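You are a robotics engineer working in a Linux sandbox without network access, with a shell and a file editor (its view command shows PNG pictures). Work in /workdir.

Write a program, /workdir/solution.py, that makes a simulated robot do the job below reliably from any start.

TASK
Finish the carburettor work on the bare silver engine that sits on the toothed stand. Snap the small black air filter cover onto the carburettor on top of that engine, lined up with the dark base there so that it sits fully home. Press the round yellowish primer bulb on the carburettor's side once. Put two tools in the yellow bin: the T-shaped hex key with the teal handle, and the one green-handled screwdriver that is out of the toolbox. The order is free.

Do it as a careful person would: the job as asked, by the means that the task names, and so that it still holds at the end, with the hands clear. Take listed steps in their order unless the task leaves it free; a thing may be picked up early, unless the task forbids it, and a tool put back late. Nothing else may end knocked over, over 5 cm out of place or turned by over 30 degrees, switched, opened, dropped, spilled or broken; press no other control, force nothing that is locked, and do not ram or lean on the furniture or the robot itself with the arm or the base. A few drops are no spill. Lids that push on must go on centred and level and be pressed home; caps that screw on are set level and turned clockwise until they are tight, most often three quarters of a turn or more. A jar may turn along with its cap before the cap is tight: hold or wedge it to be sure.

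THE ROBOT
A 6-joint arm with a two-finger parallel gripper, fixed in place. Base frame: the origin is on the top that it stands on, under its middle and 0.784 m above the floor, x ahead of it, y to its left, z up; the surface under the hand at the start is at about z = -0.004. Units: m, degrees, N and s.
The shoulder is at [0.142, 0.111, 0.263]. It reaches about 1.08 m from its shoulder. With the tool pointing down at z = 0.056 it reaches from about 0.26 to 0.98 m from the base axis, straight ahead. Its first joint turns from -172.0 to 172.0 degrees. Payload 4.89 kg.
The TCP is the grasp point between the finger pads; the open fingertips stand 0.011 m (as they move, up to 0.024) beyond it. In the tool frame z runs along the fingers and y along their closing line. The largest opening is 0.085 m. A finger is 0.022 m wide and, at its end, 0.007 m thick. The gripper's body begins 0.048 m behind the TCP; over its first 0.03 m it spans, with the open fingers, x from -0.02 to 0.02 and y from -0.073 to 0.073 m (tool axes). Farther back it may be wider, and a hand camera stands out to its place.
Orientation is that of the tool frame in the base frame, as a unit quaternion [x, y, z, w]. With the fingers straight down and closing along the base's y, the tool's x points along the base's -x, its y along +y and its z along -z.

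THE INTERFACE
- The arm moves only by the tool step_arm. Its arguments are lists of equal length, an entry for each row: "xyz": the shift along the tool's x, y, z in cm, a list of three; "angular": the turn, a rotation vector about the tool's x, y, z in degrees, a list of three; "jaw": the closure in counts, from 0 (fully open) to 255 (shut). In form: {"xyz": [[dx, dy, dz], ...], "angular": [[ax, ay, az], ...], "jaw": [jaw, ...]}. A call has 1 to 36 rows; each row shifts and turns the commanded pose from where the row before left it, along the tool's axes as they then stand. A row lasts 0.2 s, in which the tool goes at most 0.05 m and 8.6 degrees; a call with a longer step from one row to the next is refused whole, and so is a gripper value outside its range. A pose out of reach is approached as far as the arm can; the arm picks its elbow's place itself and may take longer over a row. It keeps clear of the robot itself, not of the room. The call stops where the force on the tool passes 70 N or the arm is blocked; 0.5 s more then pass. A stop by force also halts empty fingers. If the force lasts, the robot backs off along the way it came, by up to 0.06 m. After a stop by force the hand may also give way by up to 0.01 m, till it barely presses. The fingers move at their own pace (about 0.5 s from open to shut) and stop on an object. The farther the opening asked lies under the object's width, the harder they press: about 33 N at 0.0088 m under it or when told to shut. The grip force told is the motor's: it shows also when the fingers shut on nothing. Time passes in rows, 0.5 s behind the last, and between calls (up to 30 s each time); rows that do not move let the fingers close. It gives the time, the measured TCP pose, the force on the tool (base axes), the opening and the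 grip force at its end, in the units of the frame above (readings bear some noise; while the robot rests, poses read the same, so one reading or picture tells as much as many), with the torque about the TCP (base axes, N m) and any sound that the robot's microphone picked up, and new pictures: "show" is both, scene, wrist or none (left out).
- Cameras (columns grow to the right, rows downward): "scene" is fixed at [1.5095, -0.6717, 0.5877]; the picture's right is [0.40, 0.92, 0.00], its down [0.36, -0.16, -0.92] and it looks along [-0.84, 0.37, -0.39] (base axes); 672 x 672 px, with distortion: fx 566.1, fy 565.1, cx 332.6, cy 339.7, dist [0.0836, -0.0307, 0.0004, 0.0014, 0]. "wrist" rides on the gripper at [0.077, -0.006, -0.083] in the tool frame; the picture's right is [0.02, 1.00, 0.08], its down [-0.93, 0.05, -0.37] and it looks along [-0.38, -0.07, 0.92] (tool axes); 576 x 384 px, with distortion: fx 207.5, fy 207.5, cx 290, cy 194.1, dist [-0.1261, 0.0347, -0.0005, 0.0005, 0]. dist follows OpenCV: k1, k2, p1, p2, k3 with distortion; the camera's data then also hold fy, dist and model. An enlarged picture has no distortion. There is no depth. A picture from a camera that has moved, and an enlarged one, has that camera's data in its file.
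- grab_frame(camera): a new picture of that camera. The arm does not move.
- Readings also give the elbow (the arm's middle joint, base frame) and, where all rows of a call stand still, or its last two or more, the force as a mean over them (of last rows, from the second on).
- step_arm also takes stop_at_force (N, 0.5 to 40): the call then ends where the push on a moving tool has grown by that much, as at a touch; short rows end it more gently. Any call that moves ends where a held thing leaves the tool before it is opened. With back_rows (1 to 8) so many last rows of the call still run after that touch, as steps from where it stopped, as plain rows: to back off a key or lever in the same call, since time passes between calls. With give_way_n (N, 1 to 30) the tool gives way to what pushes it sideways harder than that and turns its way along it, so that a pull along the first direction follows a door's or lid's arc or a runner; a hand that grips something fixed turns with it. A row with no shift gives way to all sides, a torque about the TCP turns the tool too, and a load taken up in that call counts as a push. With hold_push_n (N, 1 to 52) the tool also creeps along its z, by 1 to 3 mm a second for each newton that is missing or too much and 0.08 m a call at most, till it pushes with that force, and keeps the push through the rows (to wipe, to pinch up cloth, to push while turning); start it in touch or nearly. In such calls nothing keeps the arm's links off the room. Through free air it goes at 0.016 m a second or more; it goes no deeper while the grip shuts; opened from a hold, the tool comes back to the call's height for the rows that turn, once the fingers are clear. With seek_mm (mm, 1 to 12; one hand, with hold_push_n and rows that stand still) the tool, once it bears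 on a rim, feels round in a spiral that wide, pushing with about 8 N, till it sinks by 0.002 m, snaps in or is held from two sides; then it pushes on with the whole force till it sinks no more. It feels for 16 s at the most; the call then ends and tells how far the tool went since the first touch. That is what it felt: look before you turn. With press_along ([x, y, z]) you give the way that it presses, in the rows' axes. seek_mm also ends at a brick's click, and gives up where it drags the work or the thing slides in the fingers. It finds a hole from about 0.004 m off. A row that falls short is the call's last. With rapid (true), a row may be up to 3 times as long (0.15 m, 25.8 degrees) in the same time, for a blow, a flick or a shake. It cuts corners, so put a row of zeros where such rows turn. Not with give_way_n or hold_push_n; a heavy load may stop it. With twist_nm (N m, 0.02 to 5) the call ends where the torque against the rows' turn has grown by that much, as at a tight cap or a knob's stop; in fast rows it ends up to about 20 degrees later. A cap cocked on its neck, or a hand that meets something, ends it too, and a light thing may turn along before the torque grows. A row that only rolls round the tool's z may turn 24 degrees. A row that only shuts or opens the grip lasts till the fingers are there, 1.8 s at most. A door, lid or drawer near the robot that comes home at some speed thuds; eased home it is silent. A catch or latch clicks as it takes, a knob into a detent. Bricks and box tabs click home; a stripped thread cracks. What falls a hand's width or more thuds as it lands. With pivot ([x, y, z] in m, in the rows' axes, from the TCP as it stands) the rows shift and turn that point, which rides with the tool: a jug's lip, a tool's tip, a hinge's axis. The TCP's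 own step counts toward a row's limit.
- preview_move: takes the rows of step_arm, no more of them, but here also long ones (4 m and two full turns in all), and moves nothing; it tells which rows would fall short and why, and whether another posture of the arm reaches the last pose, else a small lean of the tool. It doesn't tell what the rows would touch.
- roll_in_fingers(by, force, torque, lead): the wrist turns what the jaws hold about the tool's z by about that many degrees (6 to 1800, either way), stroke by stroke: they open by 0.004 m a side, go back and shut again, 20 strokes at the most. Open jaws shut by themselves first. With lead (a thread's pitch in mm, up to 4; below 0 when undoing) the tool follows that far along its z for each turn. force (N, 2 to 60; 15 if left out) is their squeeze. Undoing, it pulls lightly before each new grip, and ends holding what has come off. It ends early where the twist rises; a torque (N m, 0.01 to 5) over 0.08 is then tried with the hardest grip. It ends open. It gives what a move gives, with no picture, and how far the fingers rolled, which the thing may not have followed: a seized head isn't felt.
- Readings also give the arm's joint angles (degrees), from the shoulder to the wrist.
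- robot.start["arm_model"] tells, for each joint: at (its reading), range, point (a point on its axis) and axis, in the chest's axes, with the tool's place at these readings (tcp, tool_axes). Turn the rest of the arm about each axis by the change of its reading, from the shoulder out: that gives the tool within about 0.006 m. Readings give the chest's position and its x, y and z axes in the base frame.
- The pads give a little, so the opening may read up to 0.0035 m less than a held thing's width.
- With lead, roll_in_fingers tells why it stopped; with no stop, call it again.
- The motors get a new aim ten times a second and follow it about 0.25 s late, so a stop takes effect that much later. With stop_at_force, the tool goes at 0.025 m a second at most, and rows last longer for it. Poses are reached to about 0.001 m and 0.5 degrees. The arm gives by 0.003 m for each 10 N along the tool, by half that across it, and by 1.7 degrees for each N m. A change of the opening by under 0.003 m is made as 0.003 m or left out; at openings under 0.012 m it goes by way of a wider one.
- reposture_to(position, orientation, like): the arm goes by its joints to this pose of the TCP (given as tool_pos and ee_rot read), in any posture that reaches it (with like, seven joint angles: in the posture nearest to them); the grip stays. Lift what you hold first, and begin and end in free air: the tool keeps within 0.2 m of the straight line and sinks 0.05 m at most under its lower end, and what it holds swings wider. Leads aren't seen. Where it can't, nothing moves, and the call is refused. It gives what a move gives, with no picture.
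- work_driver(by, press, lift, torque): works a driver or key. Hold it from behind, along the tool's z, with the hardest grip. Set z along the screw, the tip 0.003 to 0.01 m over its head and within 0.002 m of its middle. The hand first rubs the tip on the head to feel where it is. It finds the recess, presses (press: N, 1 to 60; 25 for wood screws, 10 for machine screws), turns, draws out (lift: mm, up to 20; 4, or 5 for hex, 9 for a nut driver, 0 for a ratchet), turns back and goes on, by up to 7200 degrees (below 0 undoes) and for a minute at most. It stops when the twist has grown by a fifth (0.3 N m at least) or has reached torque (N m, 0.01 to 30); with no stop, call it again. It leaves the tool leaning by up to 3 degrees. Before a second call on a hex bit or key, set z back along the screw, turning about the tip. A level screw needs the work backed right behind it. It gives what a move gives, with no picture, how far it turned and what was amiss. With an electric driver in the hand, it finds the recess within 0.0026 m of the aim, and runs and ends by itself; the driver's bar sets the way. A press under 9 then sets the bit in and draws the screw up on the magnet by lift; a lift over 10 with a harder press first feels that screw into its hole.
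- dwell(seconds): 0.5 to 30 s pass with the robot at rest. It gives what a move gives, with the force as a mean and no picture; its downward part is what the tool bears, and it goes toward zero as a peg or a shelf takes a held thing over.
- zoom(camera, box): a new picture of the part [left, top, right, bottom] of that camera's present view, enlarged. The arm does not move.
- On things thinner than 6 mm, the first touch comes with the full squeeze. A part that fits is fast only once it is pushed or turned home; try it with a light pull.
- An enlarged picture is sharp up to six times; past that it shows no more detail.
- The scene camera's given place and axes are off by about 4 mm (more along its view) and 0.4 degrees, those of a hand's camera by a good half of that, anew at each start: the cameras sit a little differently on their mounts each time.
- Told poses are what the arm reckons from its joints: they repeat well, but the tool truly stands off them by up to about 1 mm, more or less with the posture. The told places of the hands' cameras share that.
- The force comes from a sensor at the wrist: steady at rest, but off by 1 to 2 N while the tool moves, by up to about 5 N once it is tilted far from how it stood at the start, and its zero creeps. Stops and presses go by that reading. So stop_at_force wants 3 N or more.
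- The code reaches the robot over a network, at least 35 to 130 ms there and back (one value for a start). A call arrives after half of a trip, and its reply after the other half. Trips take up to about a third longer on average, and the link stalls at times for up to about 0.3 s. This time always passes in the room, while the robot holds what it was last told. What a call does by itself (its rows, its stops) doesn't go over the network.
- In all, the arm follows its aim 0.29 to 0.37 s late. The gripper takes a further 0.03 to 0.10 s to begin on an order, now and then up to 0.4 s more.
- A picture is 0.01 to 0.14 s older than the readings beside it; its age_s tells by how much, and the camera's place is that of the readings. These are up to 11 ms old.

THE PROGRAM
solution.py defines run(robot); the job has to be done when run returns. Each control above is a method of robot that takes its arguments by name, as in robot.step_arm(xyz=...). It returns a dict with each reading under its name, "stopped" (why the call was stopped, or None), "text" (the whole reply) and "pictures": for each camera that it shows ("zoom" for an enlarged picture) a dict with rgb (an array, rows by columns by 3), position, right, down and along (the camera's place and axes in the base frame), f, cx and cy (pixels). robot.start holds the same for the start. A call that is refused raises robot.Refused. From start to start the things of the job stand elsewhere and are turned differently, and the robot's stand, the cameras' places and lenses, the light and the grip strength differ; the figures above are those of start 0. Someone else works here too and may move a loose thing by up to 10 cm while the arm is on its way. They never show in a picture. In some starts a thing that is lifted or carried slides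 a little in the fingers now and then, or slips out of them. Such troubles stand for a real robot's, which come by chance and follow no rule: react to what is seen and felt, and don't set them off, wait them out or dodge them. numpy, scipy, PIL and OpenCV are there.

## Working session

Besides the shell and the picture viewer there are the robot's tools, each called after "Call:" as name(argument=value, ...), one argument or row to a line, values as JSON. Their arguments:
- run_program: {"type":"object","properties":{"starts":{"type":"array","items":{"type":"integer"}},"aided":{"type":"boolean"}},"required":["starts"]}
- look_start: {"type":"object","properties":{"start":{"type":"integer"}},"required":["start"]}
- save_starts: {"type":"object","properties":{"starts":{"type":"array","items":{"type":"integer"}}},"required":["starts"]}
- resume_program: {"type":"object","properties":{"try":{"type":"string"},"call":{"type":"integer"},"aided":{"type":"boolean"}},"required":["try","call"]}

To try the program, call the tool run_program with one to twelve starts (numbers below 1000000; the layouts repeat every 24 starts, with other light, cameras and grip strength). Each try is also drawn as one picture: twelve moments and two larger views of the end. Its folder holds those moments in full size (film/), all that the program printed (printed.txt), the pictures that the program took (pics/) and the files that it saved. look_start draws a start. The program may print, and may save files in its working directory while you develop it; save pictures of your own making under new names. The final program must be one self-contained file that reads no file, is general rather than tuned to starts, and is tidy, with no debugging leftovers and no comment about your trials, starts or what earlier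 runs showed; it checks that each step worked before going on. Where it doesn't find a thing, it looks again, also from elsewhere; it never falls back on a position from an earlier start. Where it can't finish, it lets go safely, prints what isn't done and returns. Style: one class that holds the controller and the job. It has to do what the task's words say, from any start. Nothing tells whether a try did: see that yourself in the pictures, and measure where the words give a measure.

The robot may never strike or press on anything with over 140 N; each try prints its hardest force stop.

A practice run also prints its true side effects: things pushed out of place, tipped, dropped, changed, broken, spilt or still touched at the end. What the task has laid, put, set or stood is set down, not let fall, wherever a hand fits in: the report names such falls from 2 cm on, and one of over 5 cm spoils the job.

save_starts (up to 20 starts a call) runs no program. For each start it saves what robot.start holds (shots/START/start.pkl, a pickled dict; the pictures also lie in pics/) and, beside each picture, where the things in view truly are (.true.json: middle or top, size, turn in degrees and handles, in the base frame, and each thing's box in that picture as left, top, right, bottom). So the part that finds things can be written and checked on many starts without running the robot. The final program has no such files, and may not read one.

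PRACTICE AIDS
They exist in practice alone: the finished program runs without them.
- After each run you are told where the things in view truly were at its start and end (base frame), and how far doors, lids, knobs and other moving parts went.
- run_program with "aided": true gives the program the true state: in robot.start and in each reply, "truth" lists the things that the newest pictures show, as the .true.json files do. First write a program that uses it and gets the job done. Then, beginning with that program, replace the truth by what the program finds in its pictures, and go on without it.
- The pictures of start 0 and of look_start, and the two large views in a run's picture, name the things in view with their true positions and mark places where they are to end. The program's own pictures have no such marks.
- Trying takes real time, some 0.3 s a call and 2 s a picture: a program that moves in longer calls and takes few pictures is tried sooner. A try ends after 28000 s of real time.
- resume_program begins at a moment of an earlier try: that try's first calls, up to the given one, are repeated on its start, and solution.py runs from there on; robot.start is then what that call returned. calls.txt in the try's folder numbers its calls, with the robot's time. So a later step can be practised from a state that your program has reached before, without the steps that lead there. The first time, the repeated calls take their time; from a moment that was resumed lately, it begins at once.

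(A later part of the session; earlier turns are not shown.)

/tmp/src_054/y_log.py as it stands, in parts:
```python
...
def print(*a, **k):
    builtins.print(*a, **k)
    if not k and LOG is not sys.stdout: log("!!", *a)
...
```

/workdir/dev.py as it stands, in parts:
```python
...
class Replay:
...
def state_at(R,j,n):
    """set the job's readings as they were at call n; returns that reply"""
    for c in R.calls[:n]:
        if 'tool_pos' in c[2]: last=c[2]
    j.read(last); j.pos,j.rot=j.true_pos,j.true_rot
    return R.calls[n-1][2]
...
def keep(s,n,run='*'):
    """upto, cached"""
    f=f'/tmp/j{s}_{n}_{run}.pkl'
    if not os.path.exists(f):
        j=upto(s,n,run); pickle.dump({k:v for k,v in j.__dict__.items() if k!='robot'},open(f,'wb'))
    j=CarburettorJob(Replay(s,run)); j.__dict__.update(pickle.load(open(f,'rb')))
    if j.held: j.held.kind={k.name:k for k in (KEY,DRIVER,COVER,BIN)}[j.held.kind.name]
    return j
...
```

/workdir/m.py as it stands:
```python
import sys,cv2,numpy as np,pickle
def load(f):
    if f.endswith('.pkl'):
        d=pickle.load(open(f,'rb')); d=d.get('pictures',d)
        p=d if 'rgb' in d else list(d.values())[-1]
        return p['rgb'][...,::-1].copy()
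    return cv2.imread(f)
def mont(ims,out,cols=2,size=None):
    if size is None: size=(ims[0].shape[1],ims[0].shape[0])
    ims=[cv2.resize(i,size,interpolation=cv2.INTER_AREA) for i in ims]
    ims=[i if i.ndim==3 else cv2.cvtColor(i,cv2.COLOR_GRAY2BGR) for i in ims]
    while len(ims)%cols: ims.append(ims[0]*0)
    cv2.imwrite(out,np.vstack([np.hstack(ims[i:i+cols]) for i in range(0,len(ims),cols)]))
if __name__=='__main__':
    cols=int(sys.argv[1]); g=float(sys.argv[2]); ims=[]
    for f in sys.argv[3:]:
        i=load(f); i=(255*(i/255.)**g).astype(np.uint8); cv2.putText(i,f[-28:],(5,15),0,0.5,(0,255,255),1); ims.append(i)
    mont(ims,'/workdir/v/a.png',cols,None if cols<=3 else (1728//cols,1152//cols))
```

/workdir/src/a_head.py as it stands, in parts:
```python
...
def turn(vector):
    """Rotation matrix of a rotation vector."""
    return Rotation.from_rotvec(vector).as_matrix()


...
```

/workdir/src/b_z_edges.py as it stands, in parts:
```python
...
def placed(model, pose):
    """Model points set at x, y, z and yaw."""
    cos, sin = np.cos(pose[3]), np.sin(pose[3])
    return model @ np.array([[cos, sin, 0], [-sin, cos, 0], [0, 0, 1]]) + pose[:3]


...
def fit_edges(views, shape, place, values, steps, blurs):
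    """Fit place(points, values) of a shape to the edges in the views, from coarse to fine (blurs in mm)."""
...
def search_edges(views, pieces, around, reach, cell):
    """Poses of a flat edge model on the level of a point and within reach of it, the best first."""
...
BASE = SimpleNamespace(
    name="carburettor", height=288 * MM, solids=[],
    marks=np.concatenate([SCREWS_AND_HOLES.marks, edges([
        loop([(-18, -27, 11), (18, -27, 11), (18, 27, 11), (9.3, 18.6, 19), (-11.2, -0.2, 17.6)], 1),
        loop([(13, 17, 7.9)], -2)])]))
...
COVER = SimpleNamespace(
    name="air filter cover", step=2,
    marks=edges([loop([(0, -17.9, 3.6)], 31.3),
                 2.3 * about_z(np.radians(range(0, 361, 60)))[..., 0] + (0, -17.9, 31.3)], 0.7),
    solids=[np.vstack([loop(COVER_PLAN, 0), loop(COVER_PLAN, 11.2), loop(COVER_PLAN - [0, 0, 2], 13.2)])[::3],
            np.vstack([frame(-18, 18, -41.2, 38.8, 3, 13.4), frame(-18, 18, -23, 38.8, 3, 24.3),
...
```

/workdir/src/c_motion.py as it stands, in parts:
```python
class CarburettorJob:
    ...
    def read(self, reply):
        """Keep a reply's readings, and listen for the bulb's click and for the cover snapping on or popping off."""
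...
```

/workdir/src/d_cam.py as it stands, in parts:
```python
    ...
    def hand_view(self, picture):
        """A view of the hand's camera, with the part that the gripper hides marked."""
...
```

```bash
cd /workdir && cat src/a_head.py src/d_cam.py
```

```text
"""Carburettor job: primer bulb pressed, two tools put into the yellow bin, air filter cover snapped on.

The hand's camera maps the bench in stereo, and each thing is located by fitting a model of its edges to a close-up.
Grips and ways are planned with a model of the arm, so that they keep clear of all that is on the map.
A thing's pose is x, y, z and yaw; the tool's pose is a position and a matrix of its axes.
"""
from itertools import islice
from types import SimpleNamespace

import cv2
import numpy as np
from scipy import ndimage
from scipy.optimize import least_squares, minimize
from scipy.spatial import Delaunay, cKDTree
from scipy.spatial.transform import Rotation

MM = 0.001
UP = np.array([0.0, 0.0, 1.0])
FLAT = np.array([1.0, 1.0, 0.0])
HOVER = 0.07  # height over a grip from which the last look is taken
SNUG = 0.005  # how much the fingers stay open for the last of the way down to a thing
RELEASE = 0.012  # how much the fingers open to let go
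MAST = np.array([-0.089, -0.166])  # the robot's own mast; the arm's links stay 0.06 m from its axis
OFF_MAST = np.array([0.5, 0, 0, 0, 0, 0])  # a turn of the joints that leads away from the mast
SPECK = 12  # clusters of fewer scanned points are wrong matches
STATIONS = np.radians(np.arange(-115, 81, 30))  # bearings at which the bench is scanned
DETOURS = [(0.25, 0.85), (0.35, 0.82), (0.4, 0.78), (0.4, 0.62), (0.5, 0.7), (0.5, 0.5)]  # the hand's height and reach
JOINT_SWEEP = np.array([0.8, 0.8, 0.5, 0.3, 0.25, 0.1])  # how far the hand moves for a radian of each joint


# ---------------------------------------------------------------- geometry

def unit(v):
    """Vectors scaled to length one."""
    return v / np.linalg.norm(v, axis=-1, keepdims=True)


def turn(vector):
    """Rotation matrix of a rotation vector."""
    return Rotation.from_rotvec(vector).as_matrix()


def about_z(angle):
    """Rotation matrix of a turn about the vertical."""
    return turn(np.multiply.outer(angle, UP))


def hand_axes(yaw, pitch=0.0, roll=0.0):
    """Fingers down and the tool's x along yaw; then leaned about the tool's x and y."""
    return about_z(yaw) @ turn(np.multiply.outer(np.pi + roll, [1, 0, 0])) @ turn(np.multiply.outer(pitch, [0, 1, 0]))


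def apart(a, b):
    """Distance as seen from above."""
    return np.hypot(a[..., 0] - b[..., 0], a[..., 1] - b[..., 1])


def heading(v):
    """Direction as seen from above."""
    return np.arctan2(v[..., 1], v[..., 0])


def along_line(corners, step):
    """Evenly spaced points on a polyline."""
    corners = np.asarray(corners, float)
    run = np.r_[0, np.cumsum(np.linalg.norm(np.diff(corners, axis=0), axis=1))]
    at = np.linspace(0, run[-1], max(2, int(run[-1] / step) + 1))
    return np.stack([np.interp(at, run, column) for column in corners.T], axis=1)


def tip_reach(opening):
    """How far the fingertips stand beyond the TCP at this opening."""
    return np.interp(opening / MM, [0, 18, 31, 45, 58, 72, 85], [23.4, 23.7, 22.9, 21.2, 18.9, 15, 10.5]) * MM


    # ------------------------------------------------------------ looking

    def set_up_cameras(self, pictures):
        """Note how the hand's camera is said to sit, and guess from both cameras in which direction the work is."""
        self.lens = pictures["wrist"]
        self.mount = np.zeros(6)
        view, scene = make_view(self.lens), make_view(pictures["scene"])
        self.eye, self.eye_axes = self.rot.T @ (view.pos - self.pos), self.rot.T @ view.axes
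        self.views, self.scans = [scene], []
        self.news = {}  # by name: the first view taken since the thing last moved
        watched = on_level(scene, scene.centre, 0.1)
        self.bearing = heading(unit((watched - self.shoulder) * FLAT) + unit((self.pos - self.shoulder) * FLAT))
        self.stations = list(STATIONS)

    def hand_view(self, picture):
        """A view of the hand's camera, with the part that the gripper hides marked."""
        view = make_view(picture)
        riding = SimpleNamespace(f=view.f, centre=view.centre, pos=self.eye, axes=self.eye_axes)
        half, tip = self.width / 2, tip_reach(self.width)
        boxes = [block([-0.022, 0.022], [-0.08, 0.08], [-0.07, -0.048])]
        for side in (1, -1):
            boxes += [block([-0.013, 0.013], side * (half + np.array([-0.002, 0.016])), [tip - 0.04, tip + 0.002]),
                      block([-0.02, 0.02], side * (half + np.array([-0.002, 0.036])), [-0.06, tip - 0.034])]
        for box in boxes:
            corners = project(remounted(riding, self.mount), box).astype(np.int32)
            cv2.fillConvexPoly(view.open, cv2.convexHull(corners), 0)
        return remounted(view, self.mount)

    def picture(self):
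        """A new view of the hand's camera."""
        return self.hand_view(self.robot.grab_frame(camera="wrist")["pictures"]["wrist"])

    def close_up(self, point, half):
        """An enlarged view of what lies round a point."""
        local = ((point[:3] - self.true_pos) @ self.true_rot - self.eye) @ self.eye_axes
        flat = local[:2] / local[2]
        flat *= np.polyval([self.lens["dist"][1], self.lens["dist"][0], 1], flat @ flat)
        size = np.array(self.lens["rgb"].shape[1::-1])
        middle = np.clip(flat * self.lens["f"] + [self.lens["cx"], self.lens["cy"]], 0, size)
        box = np.clip(middle + np.array([[-1], [1]]) * half * self.lens["f"] / local[2], 0, size)
        return self.hand_view(self.robot.zoom(camera="wrist", box=box.astype(int).ravel().tolist())["pictures"]["zoom"])

    def look_at(self, point, distance, yaw=None):
        """Bring the hand's camera over a point, as steeply as the arm can; with a yaw, about that way round."""
        point = point[:3]
        yaws, lean, side, aim, farther = block(np.radians(range(0, 360, 20)), np.arange(0, 0.9, 0.2), (0, -0.9, 0.9),
                                               (-0.2, 0.1, -0.45), (1, 1.3)).T
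        rot = turn(lean[:, None] * about_z(heading(point - self.shoulder) + side - np.pi / 2)[..., 0]) @ hand_axes(yaws)
        sight = unit(rot[..., 2] + aim[:, None] * rot[..., 0])
        pos = point - sight * distance * farther[:, None] - rot @ self.eye
        twist = abs(self.joints(pos, rot)[:, 5] - self.joints(self.pos, self.rot)[5])
        cost = 2 * np.arccos(np.minimum(-sight[:, 2], 0.98)) + lean + 2 * farther
        cost += 9 * abs(aim - 0.1) if self.held else 2 * abs(aim + 0.2)
        cost += 0.1 * twist if yaw is None else np.arccos(np.cos(yaws - yaw))
        cost += 3 * (self.gap(point - sight[:, None] * np.arange(0.08, distance, 0.02)[:, None], 0.02) < 0)
        for _ in range(6):
            for best in self.rank(pos, rot, cost, self.body(None if self.held else 0.085), 0, 0.03, 0.01)[0]:
                if self.route(pos[best], rot[best]) is not None:
                    self.travel(pos[best], rot[best])
                    if not self.held and self.opening < 0.085:
                        self.set_jaw(0.085)
                    return True
        return False

    def scan(self):
        """Two pictures from a few centimetres apart, for the map of the room."""
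        step = 0.045 * self.rot @ self.eye_axes[:, 0]
        free = self.clearance(self.joints(self.pos + [step, -step], np.stack([self.rot] * 2)), self.body())
        side = 1 if free[0] >= min(free[1], 0.02) else -1
        pair = [self.picture()]
        self.views.append(pair[0])
        if free.max() > 0.005:
            self.slide(self.pos + side * step, step=0.046, settle=2)
            pair.append(self.picture())
            self.scans.append(stereo(*pair[::side]))
            self.room = standing(self.scans, self.table)
            self.map_obstacles()
        return pair

    def survey(self, around, within):
        """Scan the part of the bench nearest to a bearing that is still unseen. Tells whether there was one."""
        bearing = min(self.stations, key=lambda angle: abs(angle - around), default=np.inf)
        if abs(bearing - around) > within:
            return False
        self.stations.remove(bearing)
        stretch = apart(self.pos, self.shoulder)
        for radius, lean in sorted([(0.45, 0), (0.74, 0.15)], key=lambda at: abs(at[0] - stretch)):
            pos, rot = self.shoulder * FLAT + about_z(bearing) @ [radius, 0, 0.48], hand_axes(bearing + np.pi, -lean)
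            if self.clearance(self.joints(pos, rot)[None], self.body())[0] > 0 and self.route(pos, rot) is not None:
                self.travel(pos, rot)
                self.scan()
        return True

    def note(self, kind, pose):
        """Remember where a thing is, and the points that it takes up."""
        if kind is BIN:
            points = BIN.walls * MM * self.bin_size / BIN.size
            x, y = self.bin_size[:2] / 2 + 0.01
            space = block(np.linspace(-x, x, 16), np.linspace(-y, y, 16), np.arange(0, 0.2, 0.02))
            for name in self.in_bin():
                old, tool = self.poses[BIN.name], self.poses[name]
                move = np.r_[pose[:3], pose[3] - old[3]]
                self.poses[name] = np.r_[placed(tool[:3] - old[:3], move), tool[3] + move[3]]
                self.known[name] = placed(self.known[name] - old[:3], move)
        elif kind is BASE:
            points = ENGINE
            space = np.vstack([ENGINE, block(range(-60, 101, 20), range(-60, 61, 20), range(-30, 71, 20)) * MM])
        else:
            ways = unit(block((-1, 0, 1), (-1, 0, 1), (0.01, 1)))
            space = points = MM * np.vstack(kind.balls[:, None, :3] + kind.balls[:, None, 3:] * ways)
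        self.poses[kind.name], self.known[kind.name] = pose, placed(points, pose)
        self.explained = np.vstack([self.explained, placed(space, pose)])
        self.map_obstacles()

    def lose(self, name):
        """Forget where a thing was; it is to be sought under the hand first."""
        self.known.pop(name, None)
        self.poses[name] = np.r_[self.true_pos[:2], self.table, 0]
        self.news[name], self.stations = len(self.views), list(STATIONS)

    def map_obstacles(self, without=None):
        """Obstacles are the things whose shape is known, and the scanned points where none of them has been.

        What is over the robot's stand is the robot.
        """
        room = self.room[(apart(self.room, self.shoulder) > 0.27) | (self.room[:, 2] < self.table + 0.14)]
        room = room[cKDTree(self.explained).query(room, distance_upper_bound=0.018)[0] > 0.018]
        room = room[cKDTree(room).query(room, [self.speck], distance_upper_bound=0.04)[0][:, 0] < 0.04]
        moved = without or self.held and self.held.kind
        skipped = [moved and moved.name] + (self.in_bin() if moved is BIN else [])
        self.tree = cKDTree(np.vstack([room, *(self.known[name] for name in self.known if name not in skipped)]))

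    def thin_map(self):
        """When the map leaves no way, take somewhat larger clusters for wrong matches too, for the present step."""
        self.speck = min(2 * self.speck, 40)
        self.map_obstacles()

    def in_bin(self):
        """The names of the tools that lie in the bin."""
        return [name for name in (KEY.name, DRIVER.name) if name in self.known and self.over_bin(self.poses[name])]

    def over_bin(self, spot):
        """Whether a spot is within the bin's walls, as seen from above."""
        if BIN.name not in self.known:
            return False
        pose = self.poses[BIN.name]
        return (abs((spot[:3] - pose[:3]) @ about_z(pose[3])) < self.bin_size / 2)[:2].all()

    def ground(self, spot, radius):
        """Heights over the bench of the scanned points round a spot."""
        return np.hstack([[], *(scan.points[apart(scan.points, spot) < radius, 2] - self.table for scan in self.scans)])

    def on_bare_bench(self, spot):
        """Whether a thing of the job may lie at a spot: on bare bench, in the bin or on the engine, not in a heap."""
        heights = self.ground(spot, 0.08)
        bare = len(heights) < 20 or np.mean(abs(heights) < 0.014) > 0.35 * np.mean(heights < 0.1)
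        return self.over_bin(spot) or spot[2] > self.table + 0.1 or bare and apart(spot, self.shoulder) > 0.22

    def on_bench(self, points, sure):
        """Which points are within the outline of the scanned bench and of some places that surely are on it."""
        level = np.vstack([scan.points[abs(scan.points[:, 2] - self.table) < 0.015] for scan in self.scans])
        return Delaunay(np.vstack([thinned(level * FLAT, 0.04, 15), sure])[:, :2]).find_simplex(points[..., :2]) >= 0

    def open_spots(self):
        """Poses on the bench in easy reach, headed away from the robot, and how near each is to clutter or an edge."""
        radius, bearing = block(np.arange(0.45, 0.8, 0.04), self.bearing + np.arange(-0.7, 0.71, 0.1)).T
        spots = self.shoulder * FLAT + radius[:, None] * about_z(bearing)[..., 0] + self.table * UP
        flat = [np.mean(np.r_[abs(self.ground(spot, 0.09)) < 0.012, np.zeros(20)]) for spot in spots]
        inland = self.on_bench(spots[:, None] + 0.2 * about_z(np.arange(0, 6.2, 0.4))[..., 0], self.shoulder).mean(1)
        return np.c_[spots, bearing], 2 - inland - flat

    # ------------------------------------------------------------ finding

    def sightings(self, kind):
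        """Places where the pictures so far suggest that a thing is, the likeliest first."""
        last = self.poses.get(kind.name)
        if last is not None:
            yield last
        views = self.views[self.news.get(kind.name, 0):]
        if kind is BASE:
            heights = (self.room[:, 2] - self.table) * (apart(self.room, self.shoulder) > 0.3)
            tall, tops = self.room[heights > 0.2], self.room[(heights > 0.26) & (heights < 0.33)]
            for top in tops[np.argsort(-cKDTree(tall).query_ball_point(tops, 0.09, return_length=True))]:
                yield np.median(tops[apart(tops, top) < 0.08], axis=0)
        elif kind is COVER:
            around = np.r_[(self.poses.get(BASE.name, self.pos) if last is None else last)[:2], self.table]
            steep = [view for view in views if view.axes[2, 2] < -0.6]
            for reach, count in ((0.3, 1), (0.7, 2), (0.7, 8)) if steep else ():
                yield from filter(self.on_bare_bench, search_edges(steep, kind.plan, around, reach, 0.0025)[:count])
                yield from self.blind_spots(steep, around)[:count]
        else:
            seen = [(misfit, spot) for view in views for misfit, spot in patches(view, kind, self.table)
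                    if apart(spot, self.shoulder) < 1.35]
            merits = [sum(1 - misfit for misfit, other in seen if apart(other, spot) < 0.4 * kind.patch[0]) - own
                      - (0 if last is None else 5 * apart(spot, last)) for own, spot in seen]
            spots = [seen[index][1] for index in np.argsort(merits)[::-1]]
            yield from spots if kind is BIN else filter(self.on_bare_bench, spots)

    def blind_spots(self, views, around):
        """Places on the bench round a spot that none of the views shows well, the farthest first."""
        spots = around + 0.2 * about_z(np.radians(range(0, 360, 45)))[..., 0]
        blind = self.gap(spots[:, None] + 0.1 * UP, 0.02) > 0
        for view in views:
            framed = sample(view.open, project(view, spots)[None], cv2.INTER_NEAREST)[0] > 0
            clear = self.gap(np.linspace(spots, view.pos, 20, axis=1)[:, 4:], 0.02) > 0
            blind &= ~(framed & clear & (apart(spots, view.pos) < 0.25) & (view.pos[2] < self.table + 0.5))
        return sorted(spots[blind], key=lambda spot: -apart(spot, self.shoulder))

    def locate(self, kind, spot, reach):
        """A thing's pose near a spot from one close-up, or None if it is not there."""
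        if kind is BASE:
            return self.locate_base(spot, reach)
        view = self.close_up(spot, reach + (0.045 if kind is COVER else 0.07))
        guesses = [spot] if kind.name in self.known and reach < 0.05 else []
        guesses += search_edges([view], kind.plan if kind is COVER else kind.marks, spot[:3], reach, 0.0014)[:3]
        if kind is COVER and spot[2] > self.table + 0.1:  # on the engine it may lie askew, and other edges crowd in
            fits = [fit_lying(view, COVER, guess, [1.2, 0.6]) for guess in guesses]
            pose, merit = max(fits, key=lambda fit: fit[1], default=(None, 0))
            log(kind.name, pose, [fit[1] for fit in fits])
            self.upturned = False
            return pose if merit > 0.6 else None
        for guess in guesses:
            if kind is COVER:
                pose, merit = fit_lying(view, COVER, guess, [1.2, 0.6])
                upturned, rim = fit_lying(view, UPTURNED_COVER, guess, [2.5, 1.2, 0.6])
                self.upturned = rim > max(merit + 0.11, 1.1)
                log(kind.name, pose, merit, rim)
                if self.upturned or merit > 0.78:
                    return upturned if self.upturned else pose
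            else:
                pose, merit = fit_lying(view, kind, guess, [2.5, 1.4, 0.7])
                handle = sample(view.rgb, project(view, placed(kind.handle * MM, pose))[None])
                colour = GREEN_OR_TEAL if self.over_bin(pose) else kind.colour
                log(kind.name, pose, merit)
                if merit > 0.6 and coloured(handle, colour).mean() > 0.35:
                    return pose
        return None

    def locate_base(self, spot, reach):
        """The pose of the carburettor's bare base near a spot, height included, or None."""
        view = self.close_up(spot, 0.05 + reach / 2)
        for guess in search_edges([view], BASE.marks, spot[:3], reach, 0.001)[:1]:
            pose, merit = fit_base(view, guess)
            log("base", pose, merit)
            if merit > 0.85:
                self.base_view = view
                return pose
        return None

    def locate_bin(self, views, spot):
        """The bin's pose from views that show it whole, or None; its size is measured the first time."""
        for _, guess in sorted(patches(views[0], BIN, self.table), key=lambda patch: apart(patch[1], spot))[:1]:
            new = self.bin_size is None
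            size, give = (BIN.size, 0.05) if new else (self.bin_size, 0.002)
            pose, size, merit = fit_bin(views, np.vstack([self.room, self.scans[-1].points]), guess, size, give)
            log("bin", pose, size, merit)
            if merit > 0.92:
                self.bin_size = size if new else self.bin_size
                return pose
        return None

    def find(self, kind):
        """Look for a thing until a close look confirms it."""
        tried = []
        distance, height = (0.43, 0.04) if kind is BIN else (0.24, 0) if kind is BASE else (0.3, 0)
        reach = 0.06 if kind is BASE else 0.24 if kind is BIN else 0.085
        around = heading(self.poses[kind.name][:3] - self.shoulder) if kind.name in self.poses else self.bearing
        for count in range(14):
            if count == 1 and kind.name in self.known:  # it may have been moved, so the older pictures are of no use
                self.news[kind.name], self.stations = len(self.views) - 1, list(STATIONS)
            if count % 3 == 2:
                self.views.append(make_view(self.robot.grab_frame(camera="scene")["pictures"]["scene"]))
                self.survey(around, 1.7)
            for spot in self.sightings(kind):
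                if sum(apart(spot, old) < reach / 2 for old in tried) <= count // 5:
                    break
            else:
                self.survey(around, 1.7)
                continue
            tried.append(spot)
            if self.look_at(spot[:3] + height * UP, distance, None if count < 5 else 2.0 * count):
                pair = self.scan()
                pose = self.locate_bin(pair, spot) if kind is BIN else self.locate(kind, spot, reach)
                if pose is not None and (kind in (BIN, BASE) or self.on_bare_bench(pose)):
                    self.note(kind, pose)
                    return pose
        raise LookupError(f"the {kind.name} is nowhere to be seen")

    def calibrate(self):
        """Find how the hand's camera really sits from the carburettor's base, seen from several sides."""
        pose = self.find(BASE)
        corners = block((-0.03, 0.03), (-0.03, 0.03), [0])
        shots = [(self.base_view, project(self.base_view, placed(corners, pose)))]
        for twist in (-1.8, 0, 1.8):
            if self.look_at(pose, 0.15, heading(self.shoulder - pose[:3]) + twist):
                seen = self.locate(BASE, pose, 0.02)
                if seen is not None:
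                    shots.append((self.base_view, project(self.base_view, placed(corners, seen))))

        def misses(v):
            off = [(project(remounted(view, v[4:]), placed(corners, v[:4])) - pixels)
                   * np.linalg.norm(view.pos - pose[:3]) / view.f for view, pixels in shots]
            return np.r_[np.ravel(off) / 0.0003, v[4:] / [0.002, 0.002, 0.003, 0.004, 0.004, 0.004]]

        best = least_squares(misses, np.r_[pose, self.mount], loss="soft_l1", f_scale=2, x_scale=MM).x
        log("mount", best[4:] * 1000, "res", abs(misses(best)).max())
        self.mount = best[4:]
        self.note(BASE, best[:4])

    def feel_bench(self):
        """Touch the bench at a free spot: that gives its height, and how far along the hand the camera sits."""
        spots, rough = self.open_spots()
        spots, rot = spots[:, :3], hand_axes(spots[:, 3] + np.pi)
        for kind in (KEY, DRIVER):
            rough += 0.03 / (0.01 + apart(spots, next(self.sightings(kind), self.shoulder)))
        for best in self.rank(spots + 0.025 * UP, rot, 3 * rough, self.body(0.085), 0.15 * UP, 0.04, 0.02)[0]:
            seen = self.poses[BASE.name][2] - BASE.height
            self.travel(spots[best] + 0.1 * UP, rot[best])
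            self.opening = 0
            self.slide(spots[best] * FLAT + (seen + tip_reach(0) + 0.012) * UP, settle=3)
            if self.press_on(-UP, 3, 0.024, 2 * MM):
                self.table = self.true_pos[2] - tip_reach(0)
                self.mount[:3] += (seen - self.table) * self.eye_axes[2]
                self.note(BASE, self.poses[BASE.name] + (self.table - seen) * np.r_[UP, 0])
            log("table", seen, self.table)
            self.slide(self.pos + 0.1 * UP, step=0.04, settle=0)
```

```bash
cd /workdir && cat src/e_handle.py; ./lg.sh 062 330 200
```

```text
    # ------------------------------------------------------------ handling

    def holds(self, kind, pose, count, goal=None, lean=np.eye(3)):
        """Ways to grip a thing at a pose that also reach a goal, the best first.

        A hold's pos and rot are the pose's frame in that of the tool. If the thing leans, the hand leans with it.
        """
        goal = pose if goal is None else goal
        if kind is BIN:
            x, y, z = self.bin_size / MM * [0.5, 0.5, 1] - [3, 3, 0]
            grips = [(side * x, share * y, 90, 4, 0.6 * abs(share), z - 26)
                     for side, share in block((-1, 1), np.linspace(-0.7, 0.7, 5))]
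            grips += [(share * x, -y, 0, 4, 0.3, 0.56 * z - 25) for share in (-0.4, 0, 0.4)]
            balls = np.c_[BIN.walls[::7] * self.bin_size / BIN.size, np.full(len(BIN.walls[::7]), 8)]
        else:
            grips, balls = [(*grip, 1 if kind is COVER else 2) for grip in kind.grips], kind.balls
        flip, pitch, roll = np.radians(block((0, 180), range(-60, 61, 6), range(-kind.cant, kind.cant + 1, 8))).T
        slant = abs(np.sin(roll))
        self.map_obstacles(without=None if kind is BIN else kind)
        found = []
        for x, y, way, width, cost, height in grips:
            width, rot = width * MM, hand_axes(np.radians(way) + flip, pitch, roll)
            opening = width + (0.03 if kind is BIN else 0.014 if kind is COVER else 0.018)
            pad = block(np.linspace(-11, 11, 9), [0], np.linspace(-20, 0, 9)) * MM + tip_reach(width) * UP
            pad = pad @ rot.swapaxes(1, 2)
            touching = pad[..., 2:] < pad[..., 2:].min(1, keepdims=True) + 0.01
            pos = [x * MM, y * MM, 0] - (pad * touching).sum(1) / touching.sum(1)
            pos[:, 2] = height * MM - pad[..., 2].min(1) + slant * (width + SNUG) / 2
            rise = np.outer(slant * (opening - width - SNUG) / 2, UP)
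            body = self.hand_balls(opening)
            bulky = body[body[:, 3] > 0.0075]
            aloft = ((pos + rise)[:, 2:] + rot[:, 2] @ bulky[:, :3].T - bulky[:, 3]).min(1) > 0.005
            arrives = self.in_range(self.joints(placed(pos, goal) + HOVER * UP, about_z(goal[3]) @ rot))
            fit = np.flatnonzero(aloft & arrives)
            pos, rot = pos @ lean.T, lean @ rot
            costs = cost + 1.2 * abs(pitch) + 3 * abs(roll)
            best, totals = self.rank(placed(pos + rise, pose)[fit], about_z(pose[3]) @ rot[fit], costs[fit], body,
                                     HOVER * UP, least=-0.002, count=count)
            for i, total in zip(fit[best], totals):
                fork = 0.003 + 0.023 * slant[i] if kind is BIN and slant[i] else 0  # shut fingers would tip the bin
                found.append(SimpleNamespace(kind=kind, pos=-pos[i] @ rot[i], rot=rot[i].T, balls=balls * MM,
                                             width=width, opening=opening, closing=fork, rise=rise[i], cost=total))
        self.map_obstacles(without=kind)
        return sorted(found, key=lambda hold: hold.cost)[:count]

    def touches(self, kind, pose, count, point):
        """Like holds, but with only the edge of the shut fingertips at a point of the thing's frame (mm)."""
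        yaw, pitch = np.radians(block(range(0, 360, 10), range(6, 61, 6))).T
        rot = hand_axes(yaw, pitch)
        pos = np.multiply(point, MM) - rot @ [-0.011, 0, tip_reach(0)]
        self.map_obstacles(without=kind)
        best = self.rank(placed(pos, pose), about_z(pose[3]) @ rot, pitch, self.hand_balls(0), HOVER * UP, count=count)
        return [SimpleNamespace(kind=kind, pos=-pos[i] @ rot[i], rot=rot[i].T, balls=kind.balls * MM, opening=0,
                                cost=total) for i, total in zip(*best)]

    @staticmethod
    def hand_for(hold, pose):
        """The tool's position and axes that bring a held thing to a pose."""
        rot = about_z(pose[..., 3]) @ hold.rot.T
        return pose[..., :3] - rot @ hold.pos, rot

    def last_look(self, kind):
        """Make sure that a thing has not been moved. Light may fool this look, so a place found twice stands."""
        pose = self.poses[kind.name]
        seen = self.check_bin() if kind is BIN else self.locate(kind, pose, 0.02)
        if seen is not None and apart(seen, pose) < 0.01 and np.cos(seen[3] - pose[3]) > 0.98:
            self.note(kind, seen)
        elif apart(pose, self.doubted) > 0.005:
            self.doubted = pose
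            self.find(kind)
            raise RuntimeError(f"the {kind.name} seems to have been moved")
        return self.poses[kind.name]

    def take(self, hold, look=True):
        """Grip a thing, as a rule after a last look from just over it."""
        kind = hold.kind
        pose = self.poses[kind.name]
        pos, rot = self.hand_for(hold, pose)
        self.map_obstacles()
        if self.clearance(self.joints(pos + HOVER * UP, rot)[None], self.body())[0] < 0.005:
            self.set_jaw(hold.opening)
        self.travel(pos + HOVER * UP, rot)
        seen = self.last_look(kind) if look else pose
        pos, rot = self.hand_for(hold, seen)
        self.opening = hold.opening
        self.slide(pos + HOVER * UP, rot, settle=2)
        if self.slide(pos + hold.rise, step=0.005, stop_at_force=6) and self.true_pos[2] > pos[2] + 0.005:
            self.barred.append(self.joints(pos, rot))
            raise RuntimeError(f"the fingers met something over the {kind.name}")
        self.set_jaw(hold.width + SNUG + hold.closing)
        self.trim(pos, rot)
        self.set_jaw(hold.closing)
        self.rest()
        log("gripped", kind.name, self.width, self.force, self.reply["gripper_force"], self.true_pos - pos)
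        if not max(0.3 * hold.width, hold.width - 0.008) < self.width < hold.width + hold.closing + 0.01:
            self.set_jaw(hold.opening)
            raise RuntimeError(f"the fingers missed the {kind.name}")
        self.held, hold.gripped = hold, self.width
        if seen[2] < self.table + 0.1:
            self.sources[kind.name] = seen
        self.map_obstacles()

    def lift(self, height):
        """Rise by up to so much, as far as the arm reaches."""
        heights = np.linspace(0.005, height, 12)
        reached = self.joints(self.pos + heights[:, None] * UP, np.stack([self.rot] * len(heights)))[:, 2] > 0.2
        self.slide(self.pos + heights[reached].max(initial=0.005) * UP, settle=0)

    def put_down(self, pos, slack=0.012):
        """Lower the held thing to about pos until it is borne, and open the fingers."""
        hold = self.held
        if not self.slide(pos + 0.006 * UP, step=0.005, settle=2, stop_at_force=7) or self.true_pos[2] < pos[2] + slack:
            self.press_on(-UP, 5, self.true_pos[2] - pos[2] + 0.008)
        log("put down", hold.kind.name, self.true_pos - pos, self.force)
        if self.true_pos[2] > pos[2] + slack:
            self.barred.append(self.joints(pos, self.rot))
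            raise RuntimeError(f"the {hold.kind.name} met something on its way down")
        resting = pos if self.true_pos[2] < pos[2] + 0.012 else self.true_pos
        self.release((resting + self.rot @ hold.pos)[2])

    def release(self, height):
        """Open the fingers round a thing that has come to rest at a height."""
        hold, self.held = self.held, None
        pos, rot = self.true_pos + self.true_rot @ hold.pos, self.true_rot @ hold.rot
        self.note(hold.kind, np.r_[pos[:2], height, heading(rot[:, 0])])
        self.slide(self.pos * FLAT + (self.true_pos[2] + 0.5 * MM) * UP, settle=0)
        self.set_jaw(hold.opening if hold.kind is BIN else self.width + RELEASE)

    def berth(self, hold):
        """The best tool pose for setting a held tool on the bin's floor, as position, axes and cost; or None."""
        yaw, tip, roll = block(np.radians(range(0, 360, 10)), (0, -0.12, 0.12, -0.24, 0.24), (0, -0.15, 0.15)).T
        rot = about_z(yaw) @ turn(np.c_[roll, tip, 0 * tip]) @ hold.rot.T
        balls = self.body(hold.width + RELEASE, hold)
        centres, radii = balls[:, :3] @ rot.swapaxes(1, 2), balls[:, 3:]
        height = BIN.floor - (centres - radii)[..., 2].min(1)
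        fall = height + rot[:, 2] @ (hold.pos + hold.rot @ np.r_[hold.kind.grips[0][:2], 8] * MM) - 0.008 - BIN.floor
        under = (centres - radii)[..., 2:] + height[:, None, None] - 0.012
        inner = self.bin_size[:2] / 2 - 0.008
        low = np.where(under < self.bin_size[2] * np.array([1, 0.56]), radii - centres[..., :2], -1).max(1) - inner
        high = inner - np.where(under < self.bin_size[2], radii + centres[..., :2], -1).max(1)
        play = (high - low) / 2
        fitting = np.flatnonzero((fall < 0.015) & (play > 0).all(1))
        x, y, index = block(np.linspace(-1, 1, 5), np.linspace(-1, 1, 7), fitting).T
        index, pose = index.astype(int), self.poses[BIN.name]
        pos = placed(np.c_[(low + play)[index] + np.c_[x, y] * np.maximum(play[index] - 0.006, 0), height[index]], pose)
        cramped = np.maximum(1 - play.min(1) / 0.008, 0)
        cost = (60 * fall + abs(roll) + abs(tip) + cramped)[index] + 0.1 * (x ** 2 + y ** 2)
        rot = about_z(pose[3]) @ rot[index]
        for best, total in zip(*self.rank(pos, rot, cost, balls, (self.bin_size[2] + 0.02) * UP, 0.01, -0.002)):
            return pos[best], rot[best], total
        return None

    def check_bin(self):
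        """The bin's pose if its outline is still where it was, else None."""
        view, pose = self.picture(), self.poses[BIN.name]

        def place(points):
            return placed(points * self.bin_size / BIN.size, pose)

        outline = project(view, place(visible_edges(BIN, view, place).mean(1)))
        off = ndimage.map_coordinates(yellow_depth(view, pose), outline.T[::-1], order=1)
        log("check bin", len(off), np.mean(abs(off) < 0.006), np.mean(abs(off) < 0.009))
        return pose if np.sum(abs(off) < 0.009) >= 0.6 * len(off) else None

    def shifts(self, holds, goals, cost):
        """For each hold that allows it, the best way to slide a thing to one of some poses, with its cost."""
        for hold in holds:
            start = self.hand_for(hold, self.poses[hold.kind.name])[0]
            pos, rot = self.hand_for(hold, goals)
            reached = np.flatnonzero(self.in_range(self.joints(pos + HOVER * UP, rot)))
            pos, rot, balls = pos[reached], rot[reached], self.body(hold.opening, hold)
            for best, total in zip(*self.rank(pos, rot, cost[reached], balls, start - pos, 0.015, -0.002)):
                yield total + hold.cost, hold, pos[best], rot[best]

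    def plan_shift(self, kind, holds, goals, cost):
        """The cheapest way to slide a thing to one of some poses: a hold, and the tool's pose at the end."""
        self.map_obstacles(without=kind)
        if plans := list(islice(self.shifts(holds, goals, cost), 6)):
            log("shift", kind.name, self.speck, [(round(p[0], 2), p[2] - self.hand_for(p[1], self.poses[kind.name])[0]) for p in sorted(plans, key=lambda p: p[0])[:1]][0])
            return min(plans, key=lambda plan: plan[0])[1:]
        self.thin_map()
        raise RuntimeError(f"no way to slide the {kind.name}")

    def handy_places(self, kind):
        """Poses for a thing on free bench nearby where an upright hand can work over it, with their costs."""
        pose = self.poses[kind.name]
        length, way = block(np.arange(0.04, 0.35, 0.02), np.radians(range(0, 360, 10))).T
        moves = length[:, None] * about_z(way)[..., 0]
        covered = moves[:, None, :2] + self.known[kind.name][::9, :2]
        self.map_obstacles(without=kind)
        span = 0.05 if kind is BIN else 0.025
        pos = moves[:, None] + placed(block((-span, span), (-span, span), (0.05, 0.18)), pose)
        rot = hand_axes(heading(self.shoulder - pos).ravel()).reshape(*pos.shape, 3)
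        free = np.minimum(self.clearance(self.joints(pos, rot), self.hand_balls(0.03)).min(1), 0.03)
        cost = 4 * length - 15 * free
        for name in set(self.known) - {kind.name, *self.in_bin()}:
            cost += 8 * np.maximum(0.09 - cKDTree(self.known[name][:, :2]).query(covered)[0].min(1), 0)
        good = (free > 0) & self.on_bench(covered, self.known[kind.name]).all(1)
        return (pose + np.c_[moves, 0 * way])[good], cost[good]

    def move_bin(self, goals, cost, goal=None):
        """Take the bin by a wall and slide it to the cheapest of some poses."""
        pose = self.poses[BIN.name]
        hold, pos, rot = self.plan_shift(BIN, self.holds(BIN, pose, 60, goal), goals, cost)
        if abs(unit(pos - self.hand_for(hold, pose)[0]) @ rot[:, 1]) < 0.7:  # a loose fork would run along the wall
            hold.closing = max(hold.closing - 0.003, 0)
        self.take(hold)
        if self.bin_home is None:
            self.bin_home = pose
        self.slide(self.pos + 0.002 * UP, settle=0)
        self.slide(pos + 0.002 * UP, rot, step=0.012)
        self.slide(self.pos - 0.002 * UP)
        self.release(self.table)
        self.lift(HOVER)

    def drag(self, start, rot, move):
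        """Draw a small thing along with the fingertips on its top, for as long as they stay on it."""
        self.travel(start + HOVER * UP, rot)
        stopped = self.slide(start + 0.005 * UP, step=0.005, settle=2, stop_at_force=6)
        if not stopped and self.press_on(-UP, 4, 0.032, MM):
            for piece in np.diff(along_line([start, start + move], 0.03), axis=0):
                if self.slide(self.pos + piece, step=0.008, settle=2) or not self.press_on(-UP, 3, 0.003, MM):
                    break

    def hook(self, kind, move):
        """Pull a small thing part of a way, from as far behind it as the fingers get. Tells whether they got there."""
        pose = self.poses[kind.name]
        way, move = unit(move) @ about_z(pose[3]), unit(move) * (min(np.linalg.norm(move), 0.08) + 0.025)
        rear = np.max((kind.top - kind.balls[:, :3]) @ way + kind.balls[:, 3])
        for beyond, height in ((30, 4), (12, 8), (-4, 14)):
            holds = self.touches(kind, pose, 30, kind.top * FLAT - (rear + beyond) * way + height * UP)
            for _, _, end, rot in self.shifts(holds, pose + np.r_[move, 0][None], np.zeros(1)):
                start = end - move
                self.travel(start + HOVER * UP, rot)
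                if not self.slide(start + 0.026 * UP, step=0.005, settle=2, stop_at_force=6):
                    self.press_on(-UP, 2, 0.025, 2 * MM)
                    log("hooked", beyond, self.true_pos - start, self.force - self.free_force, rot[:, 2])
                    self.slide(self.pos + move, step=0.005, stop_at_force=12)
                log("pulled", self.true_pos - end, self.force - self.free_force)
                return True
        return False

    def draw_nearer(self, kind):
        """Slide a small thing to where it is easier to take."""
        pose = self.poses[kind.name]
        hold, end, rot = self.plan_shift(kind, self.touches(kind, pose, 30, kind.top), *self.handy_places(kind))
        start = self.hand_for(hold, pose)[0]
        self.set_jaw(0)
        if not (kind is COVER and self.hook(kind, end - start)):  # the cover's top is smooth
            self.drag(start, rot, end - start)
            log("dragged", self.true_pos - end, self.force)
        self.lose(kind.name)
        self.lift(HOVER)

[3] base [ 0.3419 -0.8075  0.2871  4.4188] 0.5397
[4] cov [ 0.3628 -0.7788  0.2831  0.9656] [0.4228]
[5] askew [ 0.3577 -0.7845  0.274   1.1267] [ 8.3614 46.5284  0.    ] 1.0829
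[14] gripped cov 0.0592 [-0.18  8.18  6.03] 30.9 [-0.0001  0.0001  0.0016]
[19] put down cov [-0.0013  0.0005  0.0191] [-1.06  0.21  7.14]
[28] cov [ 0.5063 -0.6612 -0.007   4.636 ] 1.1796 1.0898
[28] plan cov 0.258 ((0.2580127258128427), ([-0.    ,  0.008 ,  0.0193]), ([ 0., -0., -1.]))
[30] cov [ 0.5041 -0.6615 -0.007   4.6523] 1.0074 0.8776
[38] gripped cov 0.062 [ 0.33 -0.11  0.94] 35.7 [-0.0005  0.      0.0006]
[57] cov [ 0.3454 -0.8025  0.2831  0.8026] [1.3278 1.3283]
[57] plan cov 0.1383 ((0.13833805926507284), ([0.    , 0.0092, 0.0204]), ([-0.    , -0.1045, -0.9945]))
[60] cov [ 0.346  -0.8025  0.2831  0.8017] [1.432  1.4318]
[68] gripped cov 0.0616 [-0.3   0.27  0.56] 35.4 [ 0.0007 -0.0005  0.0001]
[87] cov [ 0.3595 -0.7916  0.2831  0.9191] [0.3297 0.4264]
[88] askew [ 0.3533 -0.8     0.2774  0.9384] [ 2.9592 25.9979  0.    ] 1.2511
[97] gripped cov 0.062 [-0.41  1.67  0.37] 35.8 [0.0003 0.0006 0.001 ]
[104] put down cov [-0.0006 -0.0005  0.0023] [-1.16  2.13  6.75]
[113] cov [ 0.5039 -0.6613 -0.007   4.6773] 1.1065 0.8952
[113] plan cov 0.0522 ((0.05223689129605178), ([-0.    ,  0.008 ,  0.0193]), ([ 0., -0., -1.]))
[115] cov [ 0.502  -0.662  -0.007   4.6794] 1.0089 0.8719
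[123] gripped cov 0.0624 [0.13 0.11 0.36] 36.2 [ 0.      0.     -0.0002]
[144] cov [ 0.3485 -0.8036  0.2831  0.8462] [1.2536 1.2538]
[165] cov [ 0.3503 -0.8042  0.2831  7.134 ] [1.2075 1.2073]
[165] plan cov 0.1334 ((0.13341677882549888), ([-0.    ,  0.0092,  0.0204]), ([ 0.    , -0.1045, -0.9945]))
[167] cov [ 0.3496 -0.8037  0.2831  7.1387] [1.0502 1.05  ]
[175] gripped cov 0.0612 [ 0.26 -0.19  0.62] 36.0 [ 0.0001 -0.0007  0.0005]
[194] cov [ 0.35   -0.804   0.2831  0.8706] [1.2314 1.2318]
[194] plan cov 0.1331 ((0.13307117941471544), ([-0.    ,  0.0092,  0.0204]), ([ 0.    , -0.1045, -0.9945]))
[196] cov [ 0.3497 -0.8028  0.2831  0.8722] [1.0825 1.0828]
[204] gripped cov 0.0616 [0.35 0.02 0.71] 35.2 [ 0.0004 -0.0003  0.0004]
[207] put down cov [-0.0023  0.0007  0.0094] [-1.64  0.72  6.62]
[210] !! Trying again: the cover has not snapped on.
[215] base [ 0.3475 -0.8122  0.2812  4.0817] 1.2777
[220] cov [ 0.4991 -0.6605 -0.007   4.7056] 1.0835 0.8752
[220] plan cov 0.0423 ((0.0), ([-0.    ,  0.008 ,  0.0193]), ([ 0., -0., -1.]))
[222] cov [ 0.4996 -0.6614 -0.007   4.692 ] 0.9771 0.8772
[229] gripped cov 0.0624 [-0.08  0.05  0.89] 35.9 [-0.0001 -0.0002  0.0003]
```

```bash
cd /workdir && cat > t_askew.py <<'EOF'
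exec(open('dev.py').read())
import sys
j=keep(330,179,'061')
R=Replay(330,'062')
for n in (5,88):
    r=state_at(R,j,n); print(n,R.calls[n-1][0],list(r['pictures']))
    v=j.hand_view(r['pictures']['zoom'])
    for t in r.get('truth') or []:
        if 'cover' in t['name'] or 'carb' in t['name']: print({k:t[k] for k in t if k!='box'})
    base=j.poses[BASE.name]
    g=search_edges([v],COVER.plan,base[:3],0.07,0.0014)[:3]; print(g)
    def place(points, v):
        return placed(points @ turn(np.r_[v[4:], 0]).T, v)
    t=time.time()
    leans = ((0, 0), (0.3, 0), (-0.3, 0), (0, 0.3), (0, -0.3))
    fits = [fit_edges([v], COVER, place, np.r_[guess, lean], [1, 1, 2, 20, 60, 60], [2, 1.2, 0.6]) for guess in g for lean in leans]
    print(time.time()-t)
    for f in fits: print(f[0],round(f[1],3))
    fits.sort(key=lambda f:-f[1])
    print('second')
    for f in fits[:3]:
        for _ in range(2):
            f=fit_edges([v], COVER, place, f[0], [1, 1, 2, 20, 60, 60], [2, 1.2, 0.6]); print(f[0],round(f[1],3))
EOF
python t_askew.py
```

```text
5 zoom ['zoom']
{'name': 'carburettor', 'centre': [0.351, -0.81, 0.262], 'size': [0.069, 0.089, 0.037], 'yaw': -130.0, 'tilt': 0, 'foot_top_z': [0.243, 0.28]}
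{'name': 'air filter cover', 'centre': [0.361, -0.781, 0.286], 'size': [0.064, 0.082, 0.027], 'yaw': 61.0, 'tilt': 22, 'foot_top_z': [0.258, 0.313]}
{'name': 'left carburettor screw', 'centre': [0.351, -0.81, 0.258], 'size': [0.009, 0.009, 0.045], 'yaw': -129.0, 'tilt': 0, 'foot_top_z': [0.236, 0.281]}
{'name': 'right carburettor screw', 'centre': [0.358, -0.839, 0.258], 'size': [0.009, 0.009, 0.045], 'yaw': -129.0, 'tilt': 0, 'foot_top_z': [0.236, 0.281]}
[array([ 0.363 , -0.781 ,  0.2811,  0.9948]), array([ 0.3672, -0.7404,  0.2811,  4.8695]), array([ 0.405 , -0.7558,  0.2811,  4.2935])]
2.1165366172790527
[ 0.3577 -0.7845  0.274   1.1267  0.1459  0.8121] 1.083
[ 0.3592 -0.7835  0.2784  1.0775  0.3377  0.1177] 0.813
[ 0.3579 -0.7849  0.2738  1.0984  0.107   0.7169] 1.06
[ 0.3579 -0.785   0.2739  1.0945  0.1049  0.7175] 1.077
[ 0.3596 -0.7817  0.2721  1.0102  0.0506  0.021 ] 0.923
[ 0.369  -0.7406  0.2854  4.8058  0.0735  0.0954] 0.321
[ 0.3697 -0.7459  0.293   4.7118  0.345  -0.0123] 0.373
[ 0.3697 -0.746   0.2931  4.7118  0.3487 -0.0085] 0.373
[ 0.3687 -0.7394  0.2866  4.7927  0.0757  0.5351] 0.376
[ 0.3742 -0.7368  0.2801  4.6208  0.4811 -0.2604] 0.442
[ 0.4071 -0.7524  0.2797  4.1803  0.1694 -0.2233] 0.389
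[ 0.4107 -0.7556  0.2834  4.167   0.1682 -0.06  ] 0.356
[ 0.4074 -0.753   0.2798  4.1528  0.2134 -0.2437] 0.397
[ 0.4073 -0.7529  0.2797  4.161   0.2042 -0.2437] 0.396
[ 0.4089 -0.7536  0.2774  4.0996  0.3151 -0.3082] 0.42
second
[ 0.3577 -0.7844  0.2737  1.1271  0.1476  0.8108] 1.082
[ 0.3577 -0.7844  0.2738  1.128   0.1478  0.812 ] 1.083
[ 0.3579 -0.7843  0.2735  1.1228  0.1405  0.8081] 1.072
[ 0.3577 -0.7844  0.2737  1.1263  0.1464  0.81  ] 1.083
[ 0.3578 -0.7844  0.2738  1.125   0.1438  0.8115] 1.082
[ 0.3577 -0.7844  0.2737  1.1266  0.146   0.8106] 1.083
88 zoom ['zoom']
{'name': 'carburettor', 'centre': [0.348, -0.817, 0.262], 'size': [0.069, 0.089, 0.037], 'yaw': -126.0, 'tilt': 0, 'foot_top_z': [0.243, 0.28]}
{'name': 'air filter cover', 'centre': [0.357, -0.795, 0.288], 'size': [0.064, 0.082, 0.027], 'yaw': 55.0, 'tilt': 29, 'foot_top_z': [0.259, 0.318]}
{'name': 'right carburettor screw', 'centre': [0.357, -0.845, 0.258], 'size': [0.009, 0.009, 0.045], 'yaw': -127.0, 'tilt': 0, 'foot_top_z': [0.236, 0.281]}
[array([ 0.3602, -0.7908,  0.2811,  0.8901]), array([ 0.398 , -0.7348,  0.2811,  4.8695]), array([ 0.2888, -0.8524,  0.2811,  0.3665])]
2.077833652496338
[ 0.3533 -0.8     0.2774  0.9384  0.0516  0.4537] 1.251
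[ 0.3584 -0.7907  0.2829  0.9231  0.4482  0.081 ] 0.587
[ 0.3603 -0.7927  0.27    0.9523 -0.238  -0.0137] 0.49
[ 0.3575 -0.7939  0.2733  0.947   0.0304  0.4803] 0.719
[ 0.3597 -0.792   0.2784  0.9042 -0.1421 -0.2662] 0.471
[ 0.4033 -0.7277  0.2765  4.8181  0.0405  0.0805] 0.372
[ 0.3946 -0.7406  0.289   4.8813  0.1597  0.0211] 0.322
[ 0.3958 -0.7326  0.2872  4.9999 -0.3359 -0.1467] 0.4
[ 0.3993 -0.7369  0.2865  4.9165  0.0037  0.1501] 0.38
[ 0.3955 -0.7345  0.2872  4.8607  0.0133 -0.1756] 0.378
[ 0.2889 -0.8477  0.2687  0.37    0.2117 -0.217 ] 0.277
[ 0.2945 -0.8509  0.2898  0.4011  0.2408  0.0794] 0.271
[ 0.2903 -0.8527  0.284   0.3462 -0.0788 -0.3391] 0.275
[ 0.2909 -0.8527  0.2773  0.5167 -0.0159  0.3278] 0.244
[ 0.2896 -0.853   0.2832  0.3461 -0.0781 -0.3307] 0.271
second
[ 0.3533 -0.8     0.2775  0.9385  0.0516  0.454 ] 1.239
[ 0.3533 -0.8     0.2775  0.9373  0.0509  0.4552] 1.24
[ 0.3539 -0.7988  0.2733  0.9393  0.0263  0.6986] 0.792
[ 0.354  -0.7987  0.2734  0.9447  0.031   0.693 ] 0.79
[ 0.3582 -0.7909  0.2833  0.9291  0.4454  0.1088] 0.567
[ 0.3582 -0.7908  0.2831  0.929   0.4479  0.1022] 0.567
```

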